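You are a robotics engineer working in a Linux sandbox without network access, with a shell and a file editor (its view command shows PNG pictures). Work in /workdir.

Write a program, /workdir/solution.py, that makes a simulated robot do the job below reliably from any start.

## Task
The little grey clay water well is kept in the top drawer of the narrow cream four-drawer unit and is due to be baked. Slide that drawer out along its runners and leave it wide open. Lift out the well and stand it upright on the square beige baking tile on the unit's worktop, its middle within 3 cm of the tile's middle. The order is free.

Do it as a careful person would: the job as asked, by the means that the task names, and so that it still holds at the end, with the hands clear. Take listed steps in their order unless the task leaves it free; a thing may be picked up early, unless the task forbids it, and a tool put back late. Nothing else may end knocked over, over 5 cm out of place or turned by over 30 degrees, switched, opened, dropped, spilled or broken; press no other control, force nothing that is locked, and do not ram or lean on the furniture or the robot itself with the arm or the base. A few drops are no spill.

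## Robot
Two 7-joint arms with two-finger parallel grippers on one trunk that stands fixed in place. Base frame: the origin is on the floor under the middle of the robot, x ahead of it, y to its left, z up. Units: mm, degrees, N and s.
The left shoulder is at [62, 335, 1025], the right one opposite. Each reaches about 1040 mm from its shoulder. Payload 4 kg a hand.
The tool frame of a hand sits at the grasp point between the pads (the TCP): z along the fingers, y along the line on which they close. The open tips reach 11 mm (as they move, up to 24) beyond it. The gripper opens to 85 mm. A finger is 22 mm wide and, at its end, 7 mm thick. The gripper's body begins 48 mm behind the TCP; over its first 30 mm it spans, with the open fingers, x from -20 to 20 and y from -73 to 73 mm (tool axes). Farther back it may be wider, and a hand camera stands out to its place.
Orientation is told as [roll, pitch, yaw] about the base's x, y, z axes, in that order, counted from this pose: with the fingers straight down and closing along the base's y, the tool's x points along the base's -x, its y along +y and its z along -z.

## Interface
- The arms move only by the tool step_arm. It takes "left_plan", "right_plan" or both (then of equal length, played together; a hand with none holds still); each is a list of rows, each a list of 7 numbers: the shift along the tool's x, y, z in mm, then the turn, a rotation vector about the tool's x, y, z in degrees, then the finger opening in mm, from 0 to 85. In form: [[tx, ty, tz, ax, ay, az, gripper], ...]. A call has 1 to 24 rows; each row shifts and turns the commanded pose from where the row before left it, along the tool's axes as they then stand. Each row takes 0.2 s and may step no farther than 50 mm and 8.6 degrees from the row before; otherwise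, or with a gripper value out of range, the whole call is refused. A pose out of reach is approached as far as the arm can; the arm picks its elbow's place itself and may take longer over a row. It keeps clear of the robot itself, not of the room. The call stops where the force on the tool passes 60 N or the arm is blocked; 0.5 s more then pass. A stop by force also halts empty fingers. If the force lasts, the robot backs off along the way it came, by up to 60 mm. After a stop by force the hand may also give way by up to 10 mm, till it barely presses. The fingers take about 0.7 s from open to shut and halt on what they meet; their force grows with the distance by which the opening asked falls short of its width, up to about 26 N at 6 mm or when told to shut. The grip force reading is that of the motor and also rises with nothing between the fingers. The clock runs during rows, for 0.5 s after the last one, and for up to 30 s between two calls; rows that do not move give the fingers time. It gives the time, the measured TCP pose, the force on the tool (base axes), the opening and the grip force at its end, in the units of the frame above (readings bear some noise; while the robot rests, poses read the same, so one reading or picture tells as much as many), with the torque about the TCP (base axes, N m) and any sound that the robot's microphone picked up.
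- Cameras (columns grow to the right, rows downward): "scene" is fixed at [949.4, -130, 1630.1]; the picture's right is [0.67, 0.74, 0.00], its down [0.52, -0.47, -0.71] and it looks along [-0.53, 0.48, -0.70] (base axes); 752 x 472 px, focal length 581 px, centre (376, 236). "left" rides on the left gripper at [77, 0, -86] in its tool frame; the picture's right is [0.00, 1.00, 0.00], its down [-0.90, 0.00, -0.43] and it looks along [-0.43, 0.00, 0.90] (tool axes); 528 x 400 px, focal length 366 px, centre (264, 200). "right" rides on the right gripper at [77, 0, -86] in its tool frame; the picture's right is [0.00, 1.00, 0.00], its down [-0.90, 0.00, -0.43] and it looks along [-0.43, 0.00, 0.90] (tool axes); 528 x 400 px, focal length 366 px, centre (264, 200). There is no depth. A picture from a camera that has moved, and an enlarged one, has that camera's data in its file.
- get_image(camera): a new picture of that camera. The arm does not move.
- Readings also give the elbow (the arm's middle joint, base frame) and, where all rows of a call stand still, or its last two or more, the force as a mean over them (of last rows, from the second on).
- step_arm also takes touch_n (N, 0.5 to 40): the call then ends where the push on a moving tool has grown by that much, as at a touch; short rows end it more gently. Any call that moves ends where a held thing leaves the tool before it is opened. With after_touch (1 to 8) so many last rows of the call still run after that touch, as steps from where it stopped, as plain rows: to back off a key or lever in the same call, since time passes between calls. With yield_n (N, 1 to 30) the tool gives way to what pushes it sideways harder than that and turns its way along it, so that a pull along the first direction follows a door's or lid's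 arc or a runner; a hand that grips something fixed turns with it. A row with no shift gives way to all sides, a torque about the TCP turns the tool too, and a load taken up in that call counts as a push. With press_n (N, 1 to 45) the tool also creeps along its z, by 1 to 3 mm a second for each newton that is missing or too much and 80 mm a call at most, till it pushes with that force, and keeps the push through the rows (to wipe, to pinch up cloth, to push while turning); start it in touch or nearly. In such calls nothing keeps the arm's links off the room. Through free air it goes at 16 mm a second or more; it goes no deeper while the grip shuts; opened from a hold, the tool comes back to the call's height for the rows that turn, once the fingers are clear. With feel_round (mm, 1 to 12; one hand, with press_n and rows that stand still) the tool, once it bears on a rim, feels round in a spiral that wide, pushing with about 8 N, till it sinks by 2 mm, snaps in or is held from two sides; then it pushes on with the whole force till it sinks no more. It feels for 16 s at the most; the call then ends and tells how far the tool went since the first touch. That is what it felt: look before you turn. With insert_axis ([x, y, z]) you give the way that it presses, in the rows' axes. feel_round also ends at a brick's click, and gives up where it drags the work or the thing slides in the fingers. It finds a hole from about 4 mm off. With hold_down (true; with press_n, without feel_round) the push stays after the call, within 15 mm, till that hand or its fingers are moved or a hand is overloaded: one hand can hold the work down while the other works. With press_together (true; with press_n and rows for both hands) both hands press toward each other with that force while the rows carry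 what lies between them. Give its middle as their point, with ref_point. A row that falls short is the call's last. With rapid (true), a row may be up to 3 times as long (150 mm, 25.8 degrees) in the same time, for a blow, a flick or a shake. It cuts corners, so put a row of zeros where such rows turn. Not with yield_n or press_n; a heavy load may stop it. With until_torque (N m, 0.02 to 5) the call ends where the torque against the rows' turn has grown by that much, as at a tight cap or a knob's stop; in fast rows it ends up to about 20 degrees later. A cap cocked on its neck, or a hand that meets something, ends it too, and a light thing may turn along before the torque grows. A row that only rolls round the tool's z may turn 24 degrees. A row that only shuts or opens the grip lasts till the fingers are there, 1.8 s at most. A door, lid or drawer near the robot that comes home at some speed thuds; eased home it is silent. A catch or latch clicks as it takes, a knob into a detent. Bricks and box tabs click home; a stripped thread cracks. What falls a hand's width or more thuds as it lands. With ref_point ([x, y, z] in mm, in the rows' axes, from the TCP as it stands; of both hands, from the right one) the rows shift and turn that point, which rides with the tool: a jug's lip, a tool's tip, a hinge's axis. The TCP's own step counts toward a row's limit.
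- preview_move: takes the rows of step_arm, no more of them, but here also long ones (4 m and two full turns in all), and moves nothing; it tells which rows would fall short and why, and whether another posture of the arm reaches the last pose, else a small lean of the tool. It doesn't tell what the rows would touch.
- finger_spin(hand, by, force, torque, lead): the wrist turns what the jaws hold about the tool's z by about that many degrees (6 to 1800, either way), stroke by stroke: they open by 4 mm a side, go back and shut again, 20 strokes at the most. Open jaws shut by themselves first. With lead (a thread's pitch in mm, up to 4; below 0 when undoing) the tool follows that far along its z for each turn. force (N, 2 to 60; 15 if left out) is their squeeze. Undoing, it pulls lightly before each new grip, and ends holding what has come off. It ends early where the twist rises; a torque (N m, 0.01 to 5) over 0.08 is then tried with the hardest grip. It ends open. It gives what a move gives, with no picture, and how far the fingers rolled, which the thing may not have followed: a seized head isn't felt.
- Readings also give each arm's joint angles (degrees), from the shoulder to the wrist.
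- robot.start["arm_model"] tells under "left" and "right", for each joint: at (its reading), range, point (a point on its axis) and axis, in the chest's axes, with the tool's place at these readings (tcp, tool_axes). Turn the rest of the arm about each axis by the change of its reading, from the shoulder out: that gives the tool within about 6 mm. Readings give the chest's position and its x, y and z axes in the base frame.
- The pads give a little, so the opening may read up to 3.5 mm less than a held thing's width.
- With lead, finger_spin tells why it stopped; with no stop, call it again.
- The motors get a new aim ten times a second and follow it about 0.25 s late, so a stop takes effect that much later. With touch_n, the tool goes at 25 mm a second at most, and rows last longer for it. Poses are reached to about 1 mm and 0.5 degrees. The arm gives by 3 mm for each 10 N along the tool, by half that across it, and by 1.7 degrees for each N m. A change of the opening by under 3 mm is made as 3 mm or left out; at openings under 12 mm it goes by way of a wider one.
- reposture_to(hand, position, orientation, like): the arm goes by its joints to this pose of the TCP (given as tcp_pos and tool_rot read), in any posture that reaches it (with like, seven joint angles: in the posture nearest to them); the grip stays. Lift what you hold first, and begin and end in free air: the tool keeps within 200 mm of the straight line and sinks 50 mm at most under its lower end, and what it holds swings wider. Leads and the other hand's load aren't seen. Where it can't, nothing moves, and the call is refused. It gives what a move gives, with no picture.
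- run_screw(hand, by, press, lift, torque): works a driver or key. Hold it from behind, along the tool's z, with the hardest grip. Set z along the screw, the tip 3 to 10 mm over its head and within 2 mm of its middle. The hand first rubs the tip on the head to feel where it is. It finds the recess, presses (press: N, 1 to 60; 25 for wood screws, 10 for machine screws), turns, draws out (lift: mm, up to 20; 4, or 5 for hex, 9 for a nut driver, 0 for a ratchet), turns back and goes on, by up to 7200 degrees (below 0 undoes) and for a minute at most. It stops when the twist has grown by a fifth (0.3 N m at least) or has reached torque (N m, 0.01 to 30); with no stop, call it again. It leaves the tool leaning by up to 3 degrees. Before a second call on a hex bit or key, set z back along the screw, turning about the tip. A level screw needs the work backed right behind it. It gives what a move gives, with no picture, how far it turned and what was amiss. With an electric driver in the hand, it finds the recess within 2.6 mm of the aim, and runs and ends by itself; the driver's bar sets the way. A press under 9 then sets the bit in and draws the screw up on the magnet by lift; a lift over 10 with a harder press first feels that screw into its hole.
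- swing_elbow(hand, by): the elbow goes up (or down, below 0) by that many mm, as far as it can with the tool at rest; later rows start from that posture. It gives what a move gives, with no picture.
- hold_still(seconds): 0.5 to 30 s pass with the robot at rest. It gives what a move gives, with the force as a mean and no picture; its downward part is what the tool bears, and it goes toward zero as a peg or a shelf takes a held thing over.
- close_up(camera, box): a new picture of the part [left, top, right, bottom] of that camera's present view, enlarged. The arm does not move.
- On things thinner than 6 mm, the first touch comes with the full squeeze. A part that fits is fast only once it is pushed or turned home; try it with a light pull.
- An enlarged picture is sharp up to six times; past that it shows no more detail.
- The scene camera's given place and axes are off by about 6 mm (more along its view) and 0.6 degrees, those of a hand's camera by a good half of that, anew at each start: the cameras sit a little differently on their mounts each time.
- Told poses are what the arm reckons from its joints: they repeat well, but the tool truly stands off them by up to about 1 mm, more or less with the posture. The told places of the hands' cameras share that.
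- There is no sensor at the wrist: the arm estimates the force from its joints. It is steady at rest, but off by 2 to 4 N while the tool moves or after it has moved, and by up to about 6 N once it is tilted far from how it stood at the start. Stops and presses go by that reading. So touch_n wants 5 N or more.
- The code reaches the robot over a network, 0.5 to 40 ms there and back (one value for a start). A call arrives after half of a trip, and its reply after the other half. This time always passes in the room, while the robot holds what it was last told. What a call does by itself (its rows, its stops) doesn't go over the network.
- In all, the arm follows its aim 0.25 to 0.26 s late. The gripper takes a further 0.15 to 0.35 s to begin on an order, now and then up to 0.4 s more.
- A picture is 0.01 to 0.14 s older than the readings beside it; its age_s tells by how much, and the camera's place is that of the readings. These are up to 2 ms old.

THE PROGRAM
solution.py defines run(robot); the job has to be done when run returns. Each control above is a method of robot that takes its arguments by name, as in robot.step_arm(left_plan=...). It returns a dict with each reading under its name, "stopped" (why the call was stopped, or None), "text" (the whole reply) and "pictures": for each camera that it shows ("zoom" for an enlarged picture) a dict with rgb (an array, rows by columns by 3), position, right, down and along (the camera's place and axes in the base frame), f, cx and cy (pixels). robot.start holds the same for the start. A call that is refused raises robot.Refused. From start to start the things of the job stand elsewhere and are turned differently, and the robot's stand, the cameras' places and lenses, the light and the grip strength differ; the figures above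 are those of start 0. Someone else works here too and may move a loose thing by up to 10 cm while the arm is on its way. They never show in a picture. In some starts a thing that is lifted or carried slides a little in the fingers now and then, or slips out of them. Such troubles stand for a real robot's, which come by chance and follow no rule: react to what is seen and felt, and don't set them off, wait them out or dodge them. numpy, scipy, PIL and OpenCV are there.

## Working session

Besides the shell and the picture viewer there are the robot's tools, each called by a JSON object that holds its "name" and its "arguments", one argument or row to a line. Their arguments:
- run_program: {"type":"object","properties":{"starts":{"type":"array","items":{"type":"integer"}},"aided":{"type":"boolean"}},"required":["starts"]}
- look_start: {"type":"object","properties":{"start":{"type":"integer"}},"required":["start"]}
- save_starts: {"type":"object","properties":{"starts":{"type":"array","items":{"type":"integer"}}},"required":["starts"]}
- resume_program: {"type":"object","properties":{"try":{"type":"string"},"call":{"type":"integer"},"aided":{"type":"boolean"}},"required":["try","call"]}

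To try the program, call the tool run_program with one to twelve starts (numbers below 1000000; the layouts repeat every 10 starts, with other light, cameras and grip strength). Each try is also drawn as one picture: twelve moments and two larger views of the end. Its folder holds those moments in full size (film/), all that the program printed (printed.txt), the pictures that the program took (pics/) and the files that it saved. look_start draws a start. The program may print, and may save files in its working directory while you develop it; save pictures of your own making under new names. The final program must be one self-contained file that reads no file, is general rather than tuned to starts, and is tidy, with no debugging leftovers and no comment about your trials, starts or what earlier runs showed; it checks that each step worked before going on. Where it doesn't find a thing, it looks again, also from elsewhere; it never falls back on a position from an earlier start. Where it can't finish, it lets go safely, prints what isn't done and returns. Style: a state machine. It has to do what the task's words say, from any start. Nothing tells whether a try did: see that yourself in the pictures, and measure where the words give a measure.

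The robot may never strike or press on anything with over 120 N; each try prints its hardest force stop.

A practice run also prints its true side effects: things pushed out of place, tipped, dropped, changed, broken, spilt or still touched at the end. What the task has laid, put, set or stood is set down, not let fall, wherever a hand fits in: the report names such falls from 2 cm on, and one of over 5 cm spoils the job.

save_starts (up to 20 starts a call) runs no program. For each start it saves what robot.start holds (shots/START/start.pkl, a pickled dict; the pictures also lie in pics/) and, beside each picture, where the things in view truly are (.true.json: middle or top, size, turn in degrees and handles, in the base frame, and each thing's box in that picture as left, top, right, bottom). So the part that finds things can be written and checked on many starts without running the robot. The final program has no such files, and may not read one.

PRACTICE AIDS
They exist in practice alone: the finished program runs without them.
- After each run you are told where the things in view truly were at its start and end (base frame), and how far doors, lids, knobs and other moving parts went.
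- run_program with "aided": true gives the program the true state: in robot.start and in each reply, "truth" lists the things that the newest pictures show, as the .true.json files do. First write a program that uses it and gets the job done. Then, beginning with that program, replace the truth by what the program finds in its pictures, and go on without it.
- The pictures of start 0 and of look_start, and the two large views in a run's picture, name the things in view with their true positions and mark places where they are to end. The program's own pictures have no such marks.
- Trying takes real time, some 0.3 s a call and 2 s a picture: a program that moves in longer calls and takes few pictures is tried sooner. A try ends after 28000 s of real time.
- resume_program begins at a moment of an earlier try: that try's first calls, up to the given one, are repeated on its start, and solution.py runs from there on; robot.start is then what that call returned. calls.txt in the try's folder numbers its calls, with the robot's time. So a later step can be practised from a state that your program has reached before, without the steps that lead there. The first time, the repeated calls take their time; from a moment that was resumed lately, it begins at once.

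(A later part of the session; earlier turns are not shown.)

```bash
cd /workdir/runs; ls 008_start21 008_start21/*/ | head -60; cat 008_start21/printed.txt; cat 008_start21/log.txt | cut -c1-220
```

```text
008_start21:
calls.txt
film
film.png
log.txt
pics
printed.txt
solution.py

008_start21/film/:
00_0s.png
01_12s.png
02_24s.png
03_37s.png
04_49s.png
05_66s.png
06_83s.png
07_94s.png
08_111s.png
09_125s.png
10_142s.png
11_143s.png

008_start21/pics/:
000_left.json
000_left.png
000_right.json
000_right.png
000_scene.json
000_scene.png
009_left.json
009_left.png
011_left.json
011_left.png
031_left.json
031_left.png
032_zoom.json
032_zoom.png
042_right.json
042_right.png
043_zoom.json
043_zoom.png
045_right.json
045_right.png
047_right.json
047_right.png
059_right.json
059_right.png
060_zoom.json
060_zoom.png
068_left.json
068_left.png
070_left.json
070_left.png
072_left.json
072_left.png
079_left.json
079_left.png
084_left.json
084_left.png
The drawer is out by 443 mm.
The well stands 6 mm from the tile's middle.
find_mount_error [-0.8  1.1  3.1] 0.85 (0.4s)
find_mount_error [-0.8  1.7  7. ] 0.64 (0.3s)
find_unit [600.2 231.4  45.1] 1.35 (1.1s)
locate_unit ==> LOCATE_TILE (1.1s)
find_tile [816.  494.7  47.4] 0.80 (0.1s)
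find_trivet [704.  335.5 884. ] 0.72 (0.0s)
locate_tile ==> LOCATE_HANDLE (0.1s)
pull Pull(hand='left', side=-1, last_tilt=34, posture=array([ 49.9,  46.7,   0. , 105.2,  66. ,  59.2, -56.9]), distance=np.float64(445.0)) (2.3s)
route 2 (0.1s)
      repo r 6.6 [467.5, -142.9, 1130.6] F [-1.6, 0.1, -0.2] w 85.1 q [ 26  14   2  74   0  86 101] dq 1 
      repo r 9.1 [507.3, -295.6, 1167.7] F [-1.9, 2.0, -0.6] w 85.1 q [ 9 11  6 73  0 86 68] dq 1 
      repo r 12.2 [400.2, -440.4, 1194.7] F [-1.0, 1.3, -0.5] w 85.1 q [-14   7   5  72   0 101  19] dq 5 
route 2 (0.1s)
      repo l 15.1 [458.5, 358.3, 956.7] F [0.5, 1.5, -0.8] w 85.1 q [  39   29   23  102   29   68 -106] dq 1 
      repo l 18.3 [524.1, 154.7, 845.0] F [3.2, 1.6, 2.4] w 85.1 q [ 50  47   0 105  66  59 -57] dq 0 
      get_image {'camera': 'left'}
find_mount_error [-0.7  2.8  6.1] 0.80 (0.4s)
find_handle [618.7 244.9  45.3] 0.75 (0.1s)
locate_handle ==> LOCATE_HANDLE (2.9s)
pull Pull(hand='left', side=-1, last_tilt=34, posture=array([ 47. ,  46.9,   0. , 104.5,  67.8,  58.3, -55.8]), distance=np.float64(445.0)) (2.2s)
route 1 (0.0s)
      repo l 21.8 [542.9, 167.9, 845.3] F [-0.1, 0.2, 1.9] w 85.1 q [ 48  47   1 104  67  58 -55] dq 1 
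      get_image {'camera': 'left'}
find_handle [618.6 242.3  44.9] 0.73 (0.1s)
locate_handle ==> GRIP_HANDLE (2.3s)
      step l 23.8 [592.0, 216.4, 789.9] F [1.8, 2.7, 2.6] w 38.0 q [ 42  54   6 104  76  49 -61]  
      step l 26.0 [615.1, 239.1, 765.2] F [2.3, 1.5, 1.5] w 38.0 q [ 40  58   8 102  80  46 -64]  
      step l 27.3 [614.9, 238.7, 765.5] F [2.2, 0.0, 2.3] w 11.5 q [ 40  58   8 103  81  45 -64]  
grip_handle ==> PULL (0.0s)
      step l 29.6 [588.0, 211.5, 765.5] F [6.3, 1.3, 2.3] w 11.5 q [ 43  57   6 104  78  48 -65]  
      step l 32.0 [517.7, 141.1, 766.1] F [4.6, 1.7, 2.0] w 11.5 q [ 50  55   0 104  68  54 -64]  
      step l 34.3 [446.8, 70.2, 767.2] F [3.3, 1.5, 2.6] w 11.5 q [ 53  53  -8 102  59  57 -61]  
      step l 36.7 [376.3, -0.3, 768.3] F [5.6, 1.6, 0.2] w 11.5 q [ 58  52 -14  97  51  60 -60]  
      step l 39.0 [306.0, -70.3, 768.3] F [6.5, 0.2, 1.0] w 11.5 q [ 67  56 -16  87  45  69 -62]  
      step l 39.8 [303.0, -73.6, 768.3] F [8.1, -0.3, -0.8] w 11.5 q [ 68  56 -16  86  45  69 -62]  
      step l 41.5 [303.0, -73.5, 768.3] F [2.7, -0.1, 2.5] w 26.0 q [ 68  56 -16  86  45  69 -62]  
      step l 43.0 [284.4, -90.2, 852.8] F [2.5, 1.0, 1.4] w 26.0 q [ 69  49 -18  82  40  79 -57]  
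pull ==> LOCATE_WELL (0.0s)
route 1 (0.0s)
      repo l 46.2 [391.2, 30.6, 922.0] F [0.7, 0.5, 0.7] w 26.0 q [ 42  30 -10  92  15  66 -11] dq 0 
      repo l 49.2 [487.5, 165.1, 1022.8] F [0.8, 1.0, 3.1] w 26.0 q [ 12  12  -3 101 -11  52  35] dq 3 
      step l 50.9 [487.8, 165.4, 1022.4] F [1.0, 1.0, 3.1] w 85.1 q [ 12  12  -3 101 -11  52  35]  
      get_image {'camera': 'left'}
find_tile None 0.00 (0.0s)
find_drawer [310.2 -67.7  45.3] 0.77 (0.0s)
      close_up {'camera': 'left', 'box': [366, 33, 475, 143]}
fit score 1071 fit 0.73 base [444.7 -44.7 728. ] unit [-326.2  -79.3  728. ] upright True yaw 47 (0.3s)
locate_well ==> PLAN (0.4s)
transfer None (0.9s)
transfer left tilt 60 op 45.0 az -120 top True skew 58 gm 0.2 to [318.2  36.6 876. ] az -13 lean 0.0 m 0.2 (1.3s)
transfer right tilt 55 op 45.0 az -110 top True skew 68 gm 6.7 to [ 58. 122. 870.] az -21 lean 0.0 m 6.7 (2.3s)
plan ==> REACH (4.5s)
route 1 (0.0s)
      repo l 59.1 [399.7, 440.2, 1194.6] F [1.0, 1.9, 0.8] w 85.1 q [-15   6   4  72   0 101  19] dq 4 
      step r 60.4 [400.3, -440.1, 1194.8] F [-1.1, -0.3, -0.2] w 45.3 q [-14   7   5  72   0 101  19]  
route 2 (0.1s)
      repo r 63.0 [512.4, -345.5, 1094.5] F [-1.8, -0.7, 0.7] w 45.3 q [ 10  21   7  73   8  89 -15] dq 0 
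      repo r 65.8 [519.9, -222.0, 1024.1] F [-1.2, -0.9, 1.7] w 45.3 q [ 30  34   6  69  18  92 -57] dq 1 
      repo r 68.6 [487.9, -95.2, 956.5] F [-1.6, 0.0, 0.7] w 45.3 q [ 49  47   4  66  28  95 -98] dq 1 
      repo r 71.4 [414.8, 19.6, 889.9] F [-1.9, 0.4, 1.2] w 45.3 q [  68   60    2   62   37   98 -139] dq 2 
      get_image {'camera': 'right'}
find_tile None 0.00 (0.0s)
      close_up {'camera': 'right', 'box': [182, 195, 349, 362]}
fit score 893 fit 0.72 base [442.9 -45.3 728. ] unit [-327.9  -78.4  728. ] upright True yaw 49 (0.3s)
      step r 74.0 [412.4, 20.0, 797.2] F [-0.7, 0.9, 1.8] w 45.3 q [  68   68    3   63   35   91 -145]  
      get_image {'camera': 'right'}
find_tile None 0.00 (0.0s)
fit score 881 fit 0.63 base [442.8 -45.  728. ] unit [-327.8  -78.2  728. ] upright True yaw 47 (0.3s)
      step r 75.4 [424.7, -8.4, 775.1] F [-0.9, 0.6, 0.6] w 45.3 q [  66   68    2   68   37   86 -147]  
      get_image {'camera': 'right'}
find_tile None 0.00 (0.0s)
fit score 886 fit 0.69 base [442.8 -44.2 728. ] unit [-327.2  -77.7  728. ] upright True yaw 49 (0.3s)
reach ==> GRASP (1.2s)
      step r 77.9 [437.0, -31.9, 756.1] F [-1.8, 0.4, 0.9] w 45.3 q [  65   69    3   72   38   82 -148]  
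      step r 79.5 [437.0, -32.0, 756.6] F [-1.6, 0.5, 1.0] w 32.0 q [  65   69    3   72   38   82 -148]  
grasp ==> CARRY (0.0s)
      step r 83.0 [436.6, -31.0, 940.8] F [-2.3, 0.4, -1.5] w 32.0 q [  65   52    4   71   38   96 -136]  
      step r 88.1 [557.6, 365.1, 941.9] F [-2.0, -1.0, -0.7] w 32.0 q [ 63  59  -8  54  70  41 -86]  
carry ==> SET_DOWN (0.0s)
      step r 92.7 [559.7, 363.5, 898.5] F [-3.8, 0.2, 2.3] w 32.0 q [ 63  62  -6  56  74  38 -92]  STOP stopped in row 20 (right hand): the force on the tool changed by as much as was asked; the commanded pose now lies o
      step r 93.8 [559.7, 363.5, 898.4] F [-3.6, 0.2, 1.5] w 60.0 q [ 63  62  -6  56  74  38 -92]  
retreat 70.0 (0.0s)
      step r 96.2 [507.5, 340.3, 978.1] F [-3.2, -0.4, -0.8] w 60.0 q [ 66  51  -7  65  71  43 -91]  
set_down ==> LOCATE_WELL (0.0s)
      get_image {'camera': 'right'}
find_tile [828.9 500.5  45.8] 0.29 (0.1s)
      close_up {'camera': 'right', 'box': [161, 149, 364, 351]}
fit score 849 fit 0.65 base [573.2 368.4 870. ] unit [ 57.6 120.2 870. ] upright True yaw 135 (0.3s)
locate_well ==> PLAN (0.5s)
transfer left tilt 26 op 60.0 az 80 top False skew 10 gm 14.0 to [331.4  31.6 876. ] az -3 lean 0.0 m 11.3 (3.5s)
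plan ==> REACH (3.5s)
route 1 (0.0s)
      repo r 103.7 [653.0, -223.3, 1099.7] F [-1.3, 0.8, -0.5] w 60.0 q [ 24  29  -3  69  35  72 -36] dq 1 
      repo r 107.2 [400.0, -440.0, 1195.1] F [-0.8, -0.3, 1.7] w 60.0 q [-16   7   2  72   0 102  18] dq 2 
      step l 108.5 [399.9, 439.8, 1194.6] F [1.1, 2.1, 2.3] w 60.5 q [-15   6   4  72   0 101  19]  
route 2 (0.1s)
      repo l 110.6 [599.8, 280.0, 1073.4] F [0.7, 1.7, 0.3] w 60.5 q [  8  33  13  57 -13  92  43] dq 0 
      repo l 112.3 [592.4, 340.6, 1003.5] F [-1.1, 2.4, 0.6] w 60.5 q [ 23  49  37  50  -5 101  61] dq 0 
      get_image {'camera': 'left'}
find_tile [619.3 358.2  45.1] 0.16 (0.2s)
fit score 883 fit 0.62 base [573.5 368.1 870. ] unit [ 57.6 119.8 870. ] upright True yaw 133 (0.3s)
      step l 114.2 [592.8, 341.6, 964.3] F [0.9, 1.5, 2.8] w 60.5 q [24 50 36 55 -5 95 60]  
      get_image {'camera': 'left'}
find_tile [620.5 357.2  44.6] 0.17 (0.2s)
fit score 900 fit 0.63 base [572.2 368.8 870. ] unit [ 57.2 121.3 870. ] upright True yaw 135 (0.3s)
      step l 115.9 [582.4, 355.1, 929.0] F [1.7, 2.6, -0.9] w 60.5 q [24 50 36 62 -4 88 60]  
      get_image {'camera': 'left'}
find_tile [621.1 357.3  44.7] 0.11 (0.2s)
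fit score 984 fit 0.68 base [571.4 369.2 870. ] unit [ 57.  122.1 870. ] upright True yaw 135 (0.3s)
reach ==> GRASP (1.7s)
      step l 118.6 [573.1, 366.6, 902.0] F [1.3, 2.6, 2.0] w 60.5 q [24 50 35 68 -4 81 60]  
      step l 119.9 [572.9, 366.5, 901.7] F [1.7, 2.0, 2.0] w 32.9 q [24 50 35 68 -4 82 60]  
grasp ==> CARRY (0.0s)
      step l 121.2 [572.5, 366.6, 942.6] F [0.6, 3.4, 0.4] w 32.9 q [24 48 37 65 -4 87 61]  
      step l 125.1 [827.3, 498.9, 943.0] F [1.6, 1.7, 1.3] w 32.9 q [ -3  58  13  36   4  64 145]  
carry ==> AIM (0.0s)
      get_image {'camera': 'left'}
find_tile [830.5 504.6  48.6] 0.46 (0.2s)
aim ==> SET_DOWN (0.2s)
      step l 129.3 [827.5, 498.5, 907.6] F [0.3, 1.9, 4.9] w 32.9 q [ -3  59  13  41   4  59 143]  STOP stopped in row 17 (left hand): the force on the tool changed by as much as was asked; the commanded pose now lies on
      step l 130.8 [827.4, 498.5, 907.5] F [0.3, 1.9, 4.4] w 60.5 q [ -3  59  13  41   4  59 143]  
retreat 70.0 (0.0s)
      step l 133.2 [804.1, 477.1, 1009.8] F [1.8, 1.2, 0.7] w 60.5 q [ -2  52  12  37   5  70 144]  
set_down ==> LOCATE_WELL (0.0s)
      get_image {'camera': 'left'}
find_tile [830.8 504.7  49.3] 0.67 (0.2s)
fit score 936 fit 0.67 base [828.7 498.9 876. ] unit [330.2  30.6 876. ] upright True yaw 49 (0.4s)
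locate_well ==> PLAN (0.6s)
plan ==> STAND_BACK (0.0s)
route 2 (0.1s)
      repo l 136.7 [730.0, 427.0, 1092.0] F [0.7, 2.8, 0.4] w 60.5 q [ -7  38   3  47  -1  75 104] dq 0 
      repo l 139.3 [638.4, 355.5, 1172.0] F [1.2, 3.7, 0.6] w 60.5 q [-11  24  -4  57  -9  80  65] dq 2 
      repo l 142.4 [399.6, 439.5, 1195.0] F [1.7, 1.5, 2.6] w 60.5 q [-17   6   1  72   0 101  18] dq 1 
      get_image {'camera': 'scene'}
find_tile [816.  494.8  47.5] 0.75 (0.2s)
      close_up {'camera': 'scene', 'box': [484, 199, 530, 245]}
fit score 1058 fit 0.72 base [813.5 489.  876. ] unit [312.5  34.5 876. ] upright True yaw 53 (0.3s)
stand_back ==> DONE (0.7s)
```

View /workdir/runs/008_start21/film.png

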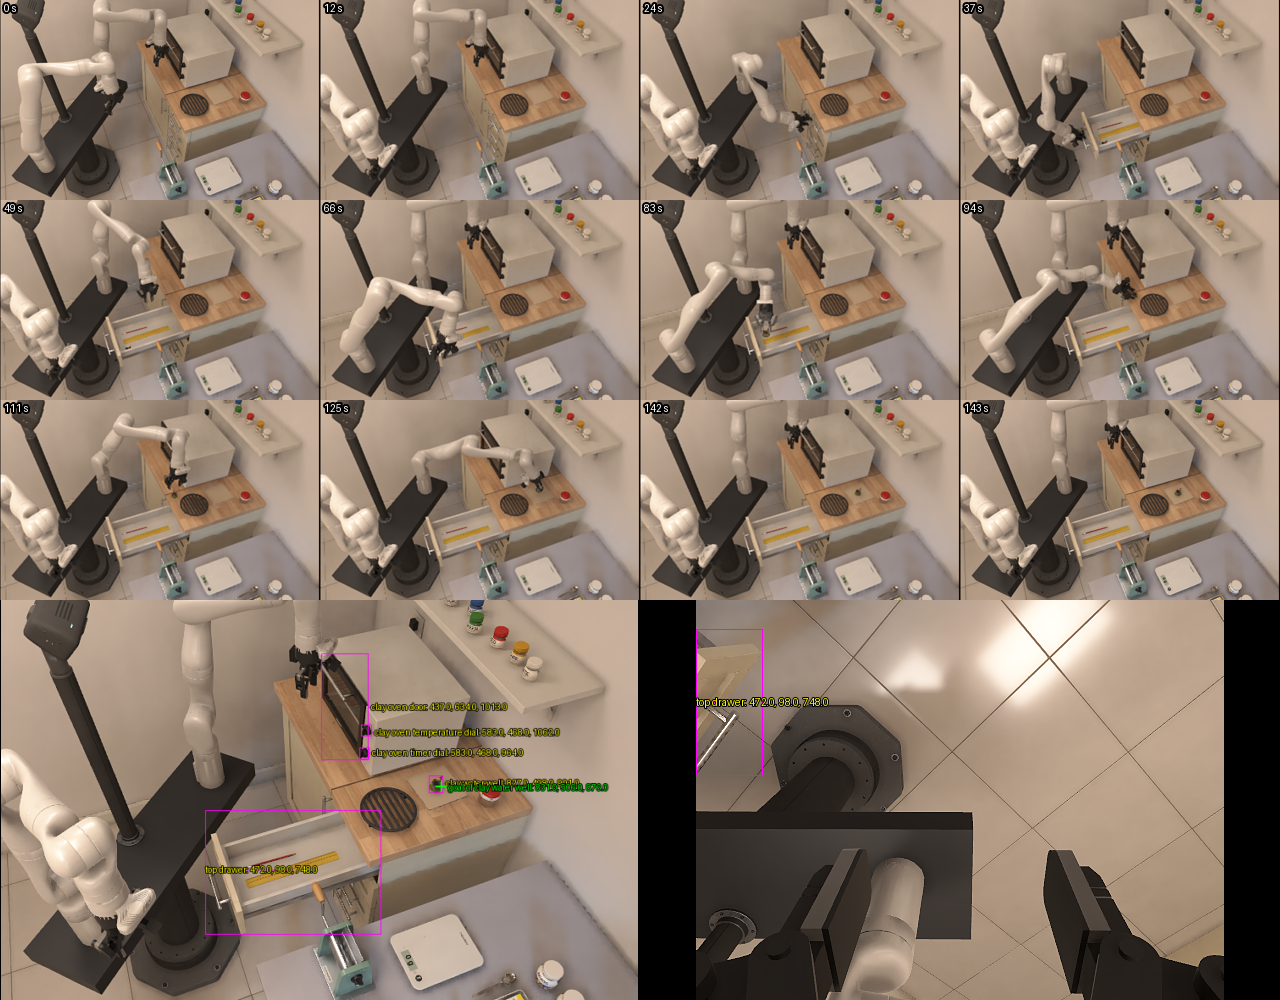

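{"name": "run_program", "arguments": {
  "starts": [23,24,25,26,27,28,29]
}}

```text
start 23: the program ran to its end; ended at 105 s after 52 calls; force stops 0; side effects: none; picture: runs/009_start23/film.png
truly, at the start (base frame, mm): top drawer middle [785.0, 552.0, 748.0], slid to 0.0 (shut 0.0, open 445.0); baking tile top [831.0, 647.0, 876.0], turned -45.0 degrees; clay oven temperature dial middle [582.0, 609.0, 1062.0], turned to 0.0 degrees (shut 0.0, open 270.0); clay oven door middle [437.0, 775.0, 1013.0], turned to -0.0 degrees (shut 0.0, open 88.0); clay oven timer dial middle [582.0, 609.0, 964.0], turned to 0.0 degrees (shut 0.0, open 270.0); trivet middle [718.0, 485.0, 879.0], turned -45.0 degrees; sheeter crank middle [729.0, 10.0, 881.0], turned to 0.0 degrees (shut 0.0, open 360.0); baking tile middle [831.0, 647.0, 873.0], turned -42.0 degrees
truly, at the end (base frame, mm): top drawer middle [470.0, 237.0, 748.0], slid to 445.0 (shut 0.0, open 445.0); clay water well middle [829.0, 649.0, 901.0], turned 141.0 degrees; baking tile top [831.0, 647.0, 876.0], turned -45.0 degrees; clay oven temperature dial middle [582.0, 609.0, 1062.0], turned to 0.0 degrees (shut 0.0, open 270.0); clay oven timer dial middle [582.0, 609.0, 964.0], turned to 0.0 degrees (shut 0.0, open 270.0); clay oven door middle [437.0, 775.0, 1013.0], turned to -0.0 degrees (shut 0.0, open 88.0); trivet middle [718.0, 485.0, 879.0], turned -45.0 degrees
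truly, parts that move: top drawer slides from 0 (shut) to 445 (open) mm: 0 at the start, 0 to 445 on the way, 445 at the end; clay oven temperature dial turns from 0 (shut) to 270 (open) degrees: 0 at the start, 0 to 0 on the way, 0 at the end; clay oven door turns from 0 (shut) to 88 (open) degrees: -0 at the start, -0 to -0 on the way, -0 at the end; clay oven timer dial turns from 0 (shut) to 270 (open) degrees: 0 at the start, 0 to 0 on the way, 0 at the end; sheeter crank turns from 0 (shut) to 360 (open) degrees: 0 at the start, 0 to 0 on the way, 0 at the end; second drawer slides from 0 (shut) to 445 (open) mm: 0 at the start, 0 to 0 on the way, 0 at the end; third drawer slides from 0 (shut) to 445 (open) mm: 0 at the start, 0 to 0 on the way, 0 at the end; dial turns from 0 (shut) to 355 (open) degrees: 0 at the start, 0 to 0 on the way, 0 at the end
The drawer is out by 444 mm.
The well stands 0 mm from the tile's middle.

start 24: the program ran to its end; ended at 90 s after 47 calls; force stops 0; side effects: none; picture: runs/009_start24/film.png
truly, at the start (base frame, mm): top drawer middle [749.0, 375.0, 748.0], slid to 0.0 (shut 0.0, open 445.0); baking tile top [795.0, 471.0, 876.0], turned -45.0 degrees; clay oven temperature dial middle [547.0, 432.0, 1062.0], turned to 0.0 degrees (shut 0.0, open 270.0); clay oven door middle [402.0, 598.0, 1013.0], turned to -0.0 degrees (shut 0.0, open 88.0); clay oven timer dial middle [547.0, 432.0, 964.0], turned to 0.0 degrees (shut 0.0, open 270.0); sheeter crank middle [694.0, -167.0, 881.0], turned to 0.0 degrees (shut 0.0, open 360.0); trivet middle [682.0, 308.0, 879.0], turned -45.0 degrees; rear roller middle [748.0, -171.0, 865.0], turned to 0.0 degrees (shut 0.0, open 360.0)
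truly, at the end (base frame, mm): top drawer middle [436.0, 61.0, 748.0], slid to 443.9 (shut 0.0, open 445.0); clay water well middle [796.0, 470.0, 901.0], turned -25.0 degrees; baking tile top [795.0, 471.0, 876.0], turned -45.0 degrees; clay oven temperature dial middle [547.0, 432.0, 1062.0], turned to 0.0 degrees (shut 0.0, open 270.0); clay oven door middle [402.0, 598.0, 1013.0], turned to -0.0 degrees (shut 0.0, open 88.0); clay oven timer dial middle [547.0, 432.0, 964.0], turned to 0.0 degrees (shut 0.0, open 270.0); trivet middle [682.0, 308.0, 879.0], turned -45.0 degrees
truly, parts that move: top drawer slides from 0 (shut) to 445 (open) mm: 0 at the start, 0 to 443.9 on the way, 443.9 at the end; clay oven temperature dial turns from 0 (shut) to 270 (open) degrees: 0 at the start, 0 to 0 on the way, 0 at the end; clay oven door turns from 0 (shut) to 88 (open) degrees: -0 at the start, -0 to -0 on the way, -0 at the end; clay oven timer dial turns from 0 (shut) to 270 (open) degrees: 0 at the start, 0 to 0 on the way, 0 at the end; sheeter crank turns from 0 (shut) to 360 (open) degrees: 0 at the start, 0 to 0 on the way, 0 at the end; rear roller turns from 0 (shut) to 360 (open) degrees: 0 at the start, 0 to 0 on the way, 0 at the end; second drawer slides from 0 (shut) to 445 (open) mm: 0 at the start, 0 to 0 on the way, 0 at the end; third drawer slides from 0 (shut) to 445 (open) mm: 0 at the start, 0 to 0 on the way, 0 at the end
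The drawer is out by 444 mm.
The well stands 1 mm from the tile's middle.

start 25: the program ran to its end; ended at 100 s after 53 calls; force stops 0; side effects: none; picture: runs/009_start25/film.png
truly, at the start (base frame, mm): top drawer middle [895.0, 185.0, 748.0], slid to 0.0 (shut 0.0, open 445.0); baking tile top [995.0, 220.0, 876.0], turned -90.0 degrees; sheeter crank middle [472.0, -159.0, 881.0], turned to 0.0 degrees (shut 0.0, open 360.0); rear roller middle [507.0, -200.0, 865.0], turned to 0.0 degrees (shut 0.0, open 360.0); clay oven temperature dial middle [793.0, 368.0, 1062.0], turned to 0.0 degrees (shut 0.0, open 270.0); clay oven timer dial middle [793.0, 368.0, 964.0], turned to 0.0 degrees (shut 0.0, open 270.0)
truly, at the end (base frame, mm): top drawer middle [451.0, 185.0, 748.0], slid to 444.6 (shut 0.0, open 445.0); clay water well middle [996.0, 223.0, 901.0], turned 73.0 degrees; baking tile top [995.0, 220.0, 876.0], turned -90.0 degrees; thickness dial middle [490.0, -276.0, 857.0], turned to 0.0 degrees (shut 0.0, open 90.0); clay oven temperature dial middle [793.0, 368.0, 1062.0], turned to 0.0 degrees (shut 0.0, open 270.0); rear roller middle [507.0, -200.0, 865.0], turned to 0.0 degrees (shut 0.0, open 360.0); sheeter crank middle [472.0, -159.0, 881.0], turned to 0.0 degrees (shut 0.0, open 360.0); sanding block middle [515.0, -390.0, 771.0], turned -78.0 degrees
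truly, parts that move: top drawer slides from 0 (shut) to 445 (open) mm: 0 at the start, 0 to 444.6 on the way, 444.6 at the end; sheeter crank turns from 0 (shut) to 360 (open) degrees: 0 at the start, 0 to 0 on the way, 0 at the end; rear roller turns from 0 (shut) to 360 (open) degrees: 0 at the start, 0 to 0 on the way, 0 at the end; clay oven temperature dial turns from 0 (shut) to 270 (open) degrees: 0 at the start, 0 to 0 on the way, 0 at the end; clay oven timer dial turns from 0 (shut) to 270 (open) degrees: 0 at the start, 0 to 0 on the way, 0 at the end; second drawer slides from 0 (shut) to 445 (open) mm: 0 at the start, 0 to 0 on the way, 0 at the end; third drawer slides from 0 (shut) to 445 (open) mm: 0 at the start, 0 to 0 on the way, 0 at the end; clay oven door turns from 0 (shut) to 88 (open) degrees: -0 at the start, -0 to -0 on the way, -0 at the end
The drawer is out by 444 mm.
The well stands 1 mm from the tile's middle.

start 26: the program ran to its end; ended at 169 s after 78 calls; force stops 0; side effects: none; picture: runs/009_start26/film.png
truly, at the start (base frame, mm): top drawer middle [845.0, 135.0, 748.0], slid to 0.0 (shut 0.0, open 445.0); baking tile top [945.0, 170.0, 876.0], turned -90.0 degrees; sheeter crank middle [422.0, -209.0, 881.0], turned to 0.0 degrees (shut 0.0, open 360.0); rear roller middle [457.0, -250.0, 865.0], turned to 0.0 degrees (shut 0.0, open 360.0); clay oven temperature dial middle [743.0, 319.0, 1062.0], turned to 0.0 degrees (shut 0.0, open 270.0); thickness dial middle [440.0, -326.0, 857.0], turned to 0.0 degrees (shut 0.0, open 90.0); clay oven timer dial middle [743.0, 319.0, 964.0], turned to 0.0 degrees (shut 0.0, open 270.0); clay oven door middle [757.0, 539.0, 1013.0], turned to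 -0.0 degrees (shut 0.0, open 88.0); trivet middle [750.0, 135.0, 879.0], turned -90.0 degrees
truly, at the end (base frame, mm): top drawer middle [426.0, 135.0, 748.0], slid to 419.3 (shut 0.0, open 445.0); clay water well middle [943.0, 170.0, 901.0], turned -169.0 degrees; baking tile top [945.0, 170.0, 876.0], turned -90.0 degrees; thickness dial middle [440.0, -326.0, 857.0], turned to 0.0 degrees (shut 0.0, open 90.0); rear roller middle [457.0, -250.0, 865.0], turned to 0.0 degrees (shut 0.0, open 360.0); clay oven temperature dial middle [743.0, 319.0, 1062.0], turned to 0.0 degrees (shut 0.0, open 270.0); sheeter crank middle [422.0, -209.0, 881.0], turned to 0.0 degrees (shut 0.0, open 360.0); clay oven door middle [757.0, 539.0, 1013.0], turned to -0.0 degrees (shut 0.0, open 88.0); sanding block middle [465.0, -440.0, 771.0], turned -78.0 degrees
truly, parts that move: top drawer slides from 0 (shut) to 445 (open) mm: 0 at the start, 0 to 419.3 on the way, 419.3 at the end; sheeter crank turns from 0 (shut) to 360 (open) degrees: 0 at the start, 0 to 0 on the way, 0 at the end; rear roller turns from 0 (shut) to 360 (open) degrees: 0 at the start, 0 to 0 on the way, 0 at the end; clay oven temperature dial turns from 0 (shut) to 270 (open) degrees: 0 at the start, 0 to 0 on the way, 0 at the end; thickness dial turns from 0 (shut) to 90 (open) degrees: 0 at the start, 0 to 0 on the way, 0 at the end; clay oven timer dial turns from 0 (shut) to 270 (open) degrees: 0 at the start, 0 to 0 on the way, 0 at the end; clay oven door turns from 0 (shut) to 88 (open) degrees: -0 at the start, -0 to -0 on the way, -0 at the end; kitchen scale tare button slides from 0 (shut) to 2 (open) mm: -0 at the start, -0 to -0 on the way, -0 at the end
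The drawer is out by 420 mm.
The well stands 2 mm from the tile's middle.

start 27: the program ran to its end; ended at 130 s after 68 calls; force stops 0; side effects: none; picture: runs/009_start27/film.png
truly, at the start (base frame, mm): top drawer middle [945.0, 135.0, 748.0], slid to 0.0 (shut 0.0, open 445.0); baking tile top [1045.0, 170.0, 876.0], turned -90.0 degrees; sheeter crank middle [522.0, -209.0, 881.0], turned to 0.0 degrees (shut 0.0, open 360.0); rear roller middle [557.0, -250.0, 865.0], turned to 0.0 degrees (shut 0.0, open 360.0)
truly, at the end (base frame, mm): top drawer middle [501.0, 135.0, 748.0], slid to 444.0 (shut 0.0, open 445.0); clay water well middle [1044.0, 170.0, 901.0], turned -9.0 degrees; baking tile top [1045.0, 170.0, 876.0], turned -90.0 degrees; sheeter crank middle [522.0, -209.0, 881.0], turned to 0.0 degrees (shut 0.0, open 360.0); rear roller middle [557.0, -250.0, 865.0], turned to 0.0 degrees (shut 0.0, open 360.0)
truly, parts that move: top drawer slides from 0 (shut) to 445 (open) mm: 0 at the start, 0 to 444 on the way, 444 at the end; sheeter crank turns from 0 (shut) to 360 (open) degrees: 0 at the start, 0 to 0 on the way, 0 at the end; rear roller turns from 0 (shut) to 360 (open) degrees: 0 at the start, 0 to 0 on the way, 0 at the end; clay oven temperature dial turns from 0 (shut) to 270 (open) degrees: 0 at the start, 0 to 0 on the way, 0 at the end; clay oven timer dial turns from 0 (shut) to 270 (open) degrees: 0 at the start, 0 to 0 on the way, 0 at the end; second drawer slides from 0 (shut) to 445 (open) mm: 0 at the start, 0 to 0 on the way, 0 at the end; third drawer slides from 0 (shut) to 445 (open) mm: 0 at the start, 0 to 0 on the way, 0 at the end; clay oven door turns from 0 (shut)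 to 88 (open) degrees: -0 at the start, -0 to -0 on the way, -0 at the end
The drawer is out by 445 mm.
The well stands 4 mm from the tile's middle.

start 28: the program ran to its end; ended at 101 s after 49 calls; force stops 0; side effects: none; picture: runs/009_start28/film.png
truly, at the start (base frame, mm): top drawer middle [895.0, -115.0, 748.0], slid to 0.0 (shut 0.0, open 445.0); baking tile top [995.0, -80.0, 876.0], turned -90.0 degrees; sheeter crank middle [472.0, -459.0, 881.0], turned to 0.0 degrees (shut 0.0, open 360.0); rear roller middle [507.0, -500.0, 865.0], turned to 0.0 degrees (shut 0.0, open 360.0); trivet middle [800.0, -115.0, 879.0], turned -90.0 degrees; clay oven temperature dial middle [793.0, 68.0, 1062.0], turned to 0.0 degrees (shut 0.0, open 270.0)
truly, at the end (base frame, mm): top drawer middle [451.0, -115.0, 748.0], slid to 444.2 (shut 0.0, open 445.0); clay water well middle [999.0, -78.0, 901.0], turned 15.0 degrees; baking tile top [995.0, -80.0, 876.0], turned -90.0 degrees; sheeter crank middle [472.0, -459.0, 881.0], turned to 0.0 degrees (shut 0.0, open 360.0); rear roller middle [507.0, -500.0, 865.0], turned to 0.0 degrees (shut 0.0, open 360.0); thickness dial middle [490.0, -576.0, 857.0], turned to 0.0 degrees (shut 0.0, open 90.0)
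truly, parts that move: top drawer slides from 0 (shut) to 445 (open) mm: 0 at the start, 0 to 444.2 on the way, 444.2 at the end; sheeter crank turns from 0 (shut) to 360 (open) degrees: 0 at the start, 0 to 0 on the way, 0 at the end; rear roller turns from 0 (shut) to 360 (open) degrees: 0 at the start, 0 to 0 on the way, 0 at the end; clay oven temperature dial turns from 0 (shut) to 270 (open) degrees: 0 at the start, 0 to 0 on the way, 0 at the end; clay oven timer dial turns from 0 (shut) to 270 (open) degrees: 0 at the start, 0 to 0 on the way, 0 at the end; clay oven door turns from 0 (shut) to 88 (open) degrees: -0 at the start, -0 to -0 on the way, -0 at the end; second drawer slides from 0 (shut) to 445 (open) mm: 0 at the start, 0 to 0 on the way, 0 at the end; third drawer slides from 0 (shut) to 445 (open) mm: 0 at the start, 0 to 0 on the way, 0 at the end
The drawer is out by 444 mm.
The well stands 2 mm from the tile's middle.

start 29: the program ran to its end; ended at 94 s after 50 calls; force stops 0; side effects: none; picture: runs/009_start29/film.png
truly, at the start (base frame, mm): top drawer middle [785.0, 481.0, 748.0], slid to 0.0 (shut 0.0, open 445.0); baking tile top [831.0, 576.0, 876.0], turned -45.0 degrees; clay oven temperature dial middle [583.0, 538.0, 1062.0], turned to 0.0 degrees (shut 0.0, open 270.0); clay oven door middle [437.0, 704.0, 1013.0], turned to -0.0 degrees (shut 0.0, open 88.0); clay oven timer dial middle [583.0, 538.0, 964.0], turned to 0.0 degrees (shut 0.0, open 270.0); trivet middle [718.0, 414.0, 879.0], turned -45.0 degrees
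truly, at the end (base frame, mm): top drawer middle [471.0, 167.0, 748.0], slid to 444.3 (shut 0.0, open 445.0); clay water well middle [832.0, 575.0, 901.0], turned 52.0 degrees; baking tile top [831.0, 576.0, 876.0], turned -45.0 degrees; clay oven temperature dial middle [583.0, 538.0, 1062.0], turned to 0.0 degrees (shut 0.0, open 270.0); clay oven timer dial middle [583.0, 538.0, 964.0], turned to 0.0 degrees (shut 0.0, open 270.0); clay oven door middle [437.0, 704.0, 1013.0], turned to -0.0 degrees (shut 0.0, open 88.0); trivet middle [718.0, 414.0, 879.0], turned -45.0 degrees
truly, parts that move: top drawer slides from 0 (shut) to 445 (open) mm: 0 at the start, 0 to 444.3 on the way, 444.3 at the end; clay oven temperature dial turns from 0 (shut) to 270 (open) degrees: 0 at the start, 0 to 0 on the way, 0 at the end; clay oven door turns from 0 (shut) to 88 (open) degrees: -0 at the start, -0 to -0 on the way, -0 at the end; clay oven timer dial turns from 0 (shut) to 270 (open) degrees: 0 at the start, 0 to 0 on the way, 0 at the end; sheeter crank turns from 0 (shut) to 360 (open) degrees: 0 at the start, 0 to 0 on the way, 0 at the end; rear roller turns from 0 (shut) to 360 (open) degrees: 0 at the start, 0 to 0 on the way, 0 at the end; second drawer slides from 0 (shut) to 445 (open) mm: 0 at the start, 0 to 0 on the way, 0 at the end; third drawer slides from 0 (shut) to 445 (open) mm: 0 at the start, 0 to 0 on the way, 0 at the end
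The drawer is out by 444 mm.
The well stands 3 mm from the tile's middle.
```

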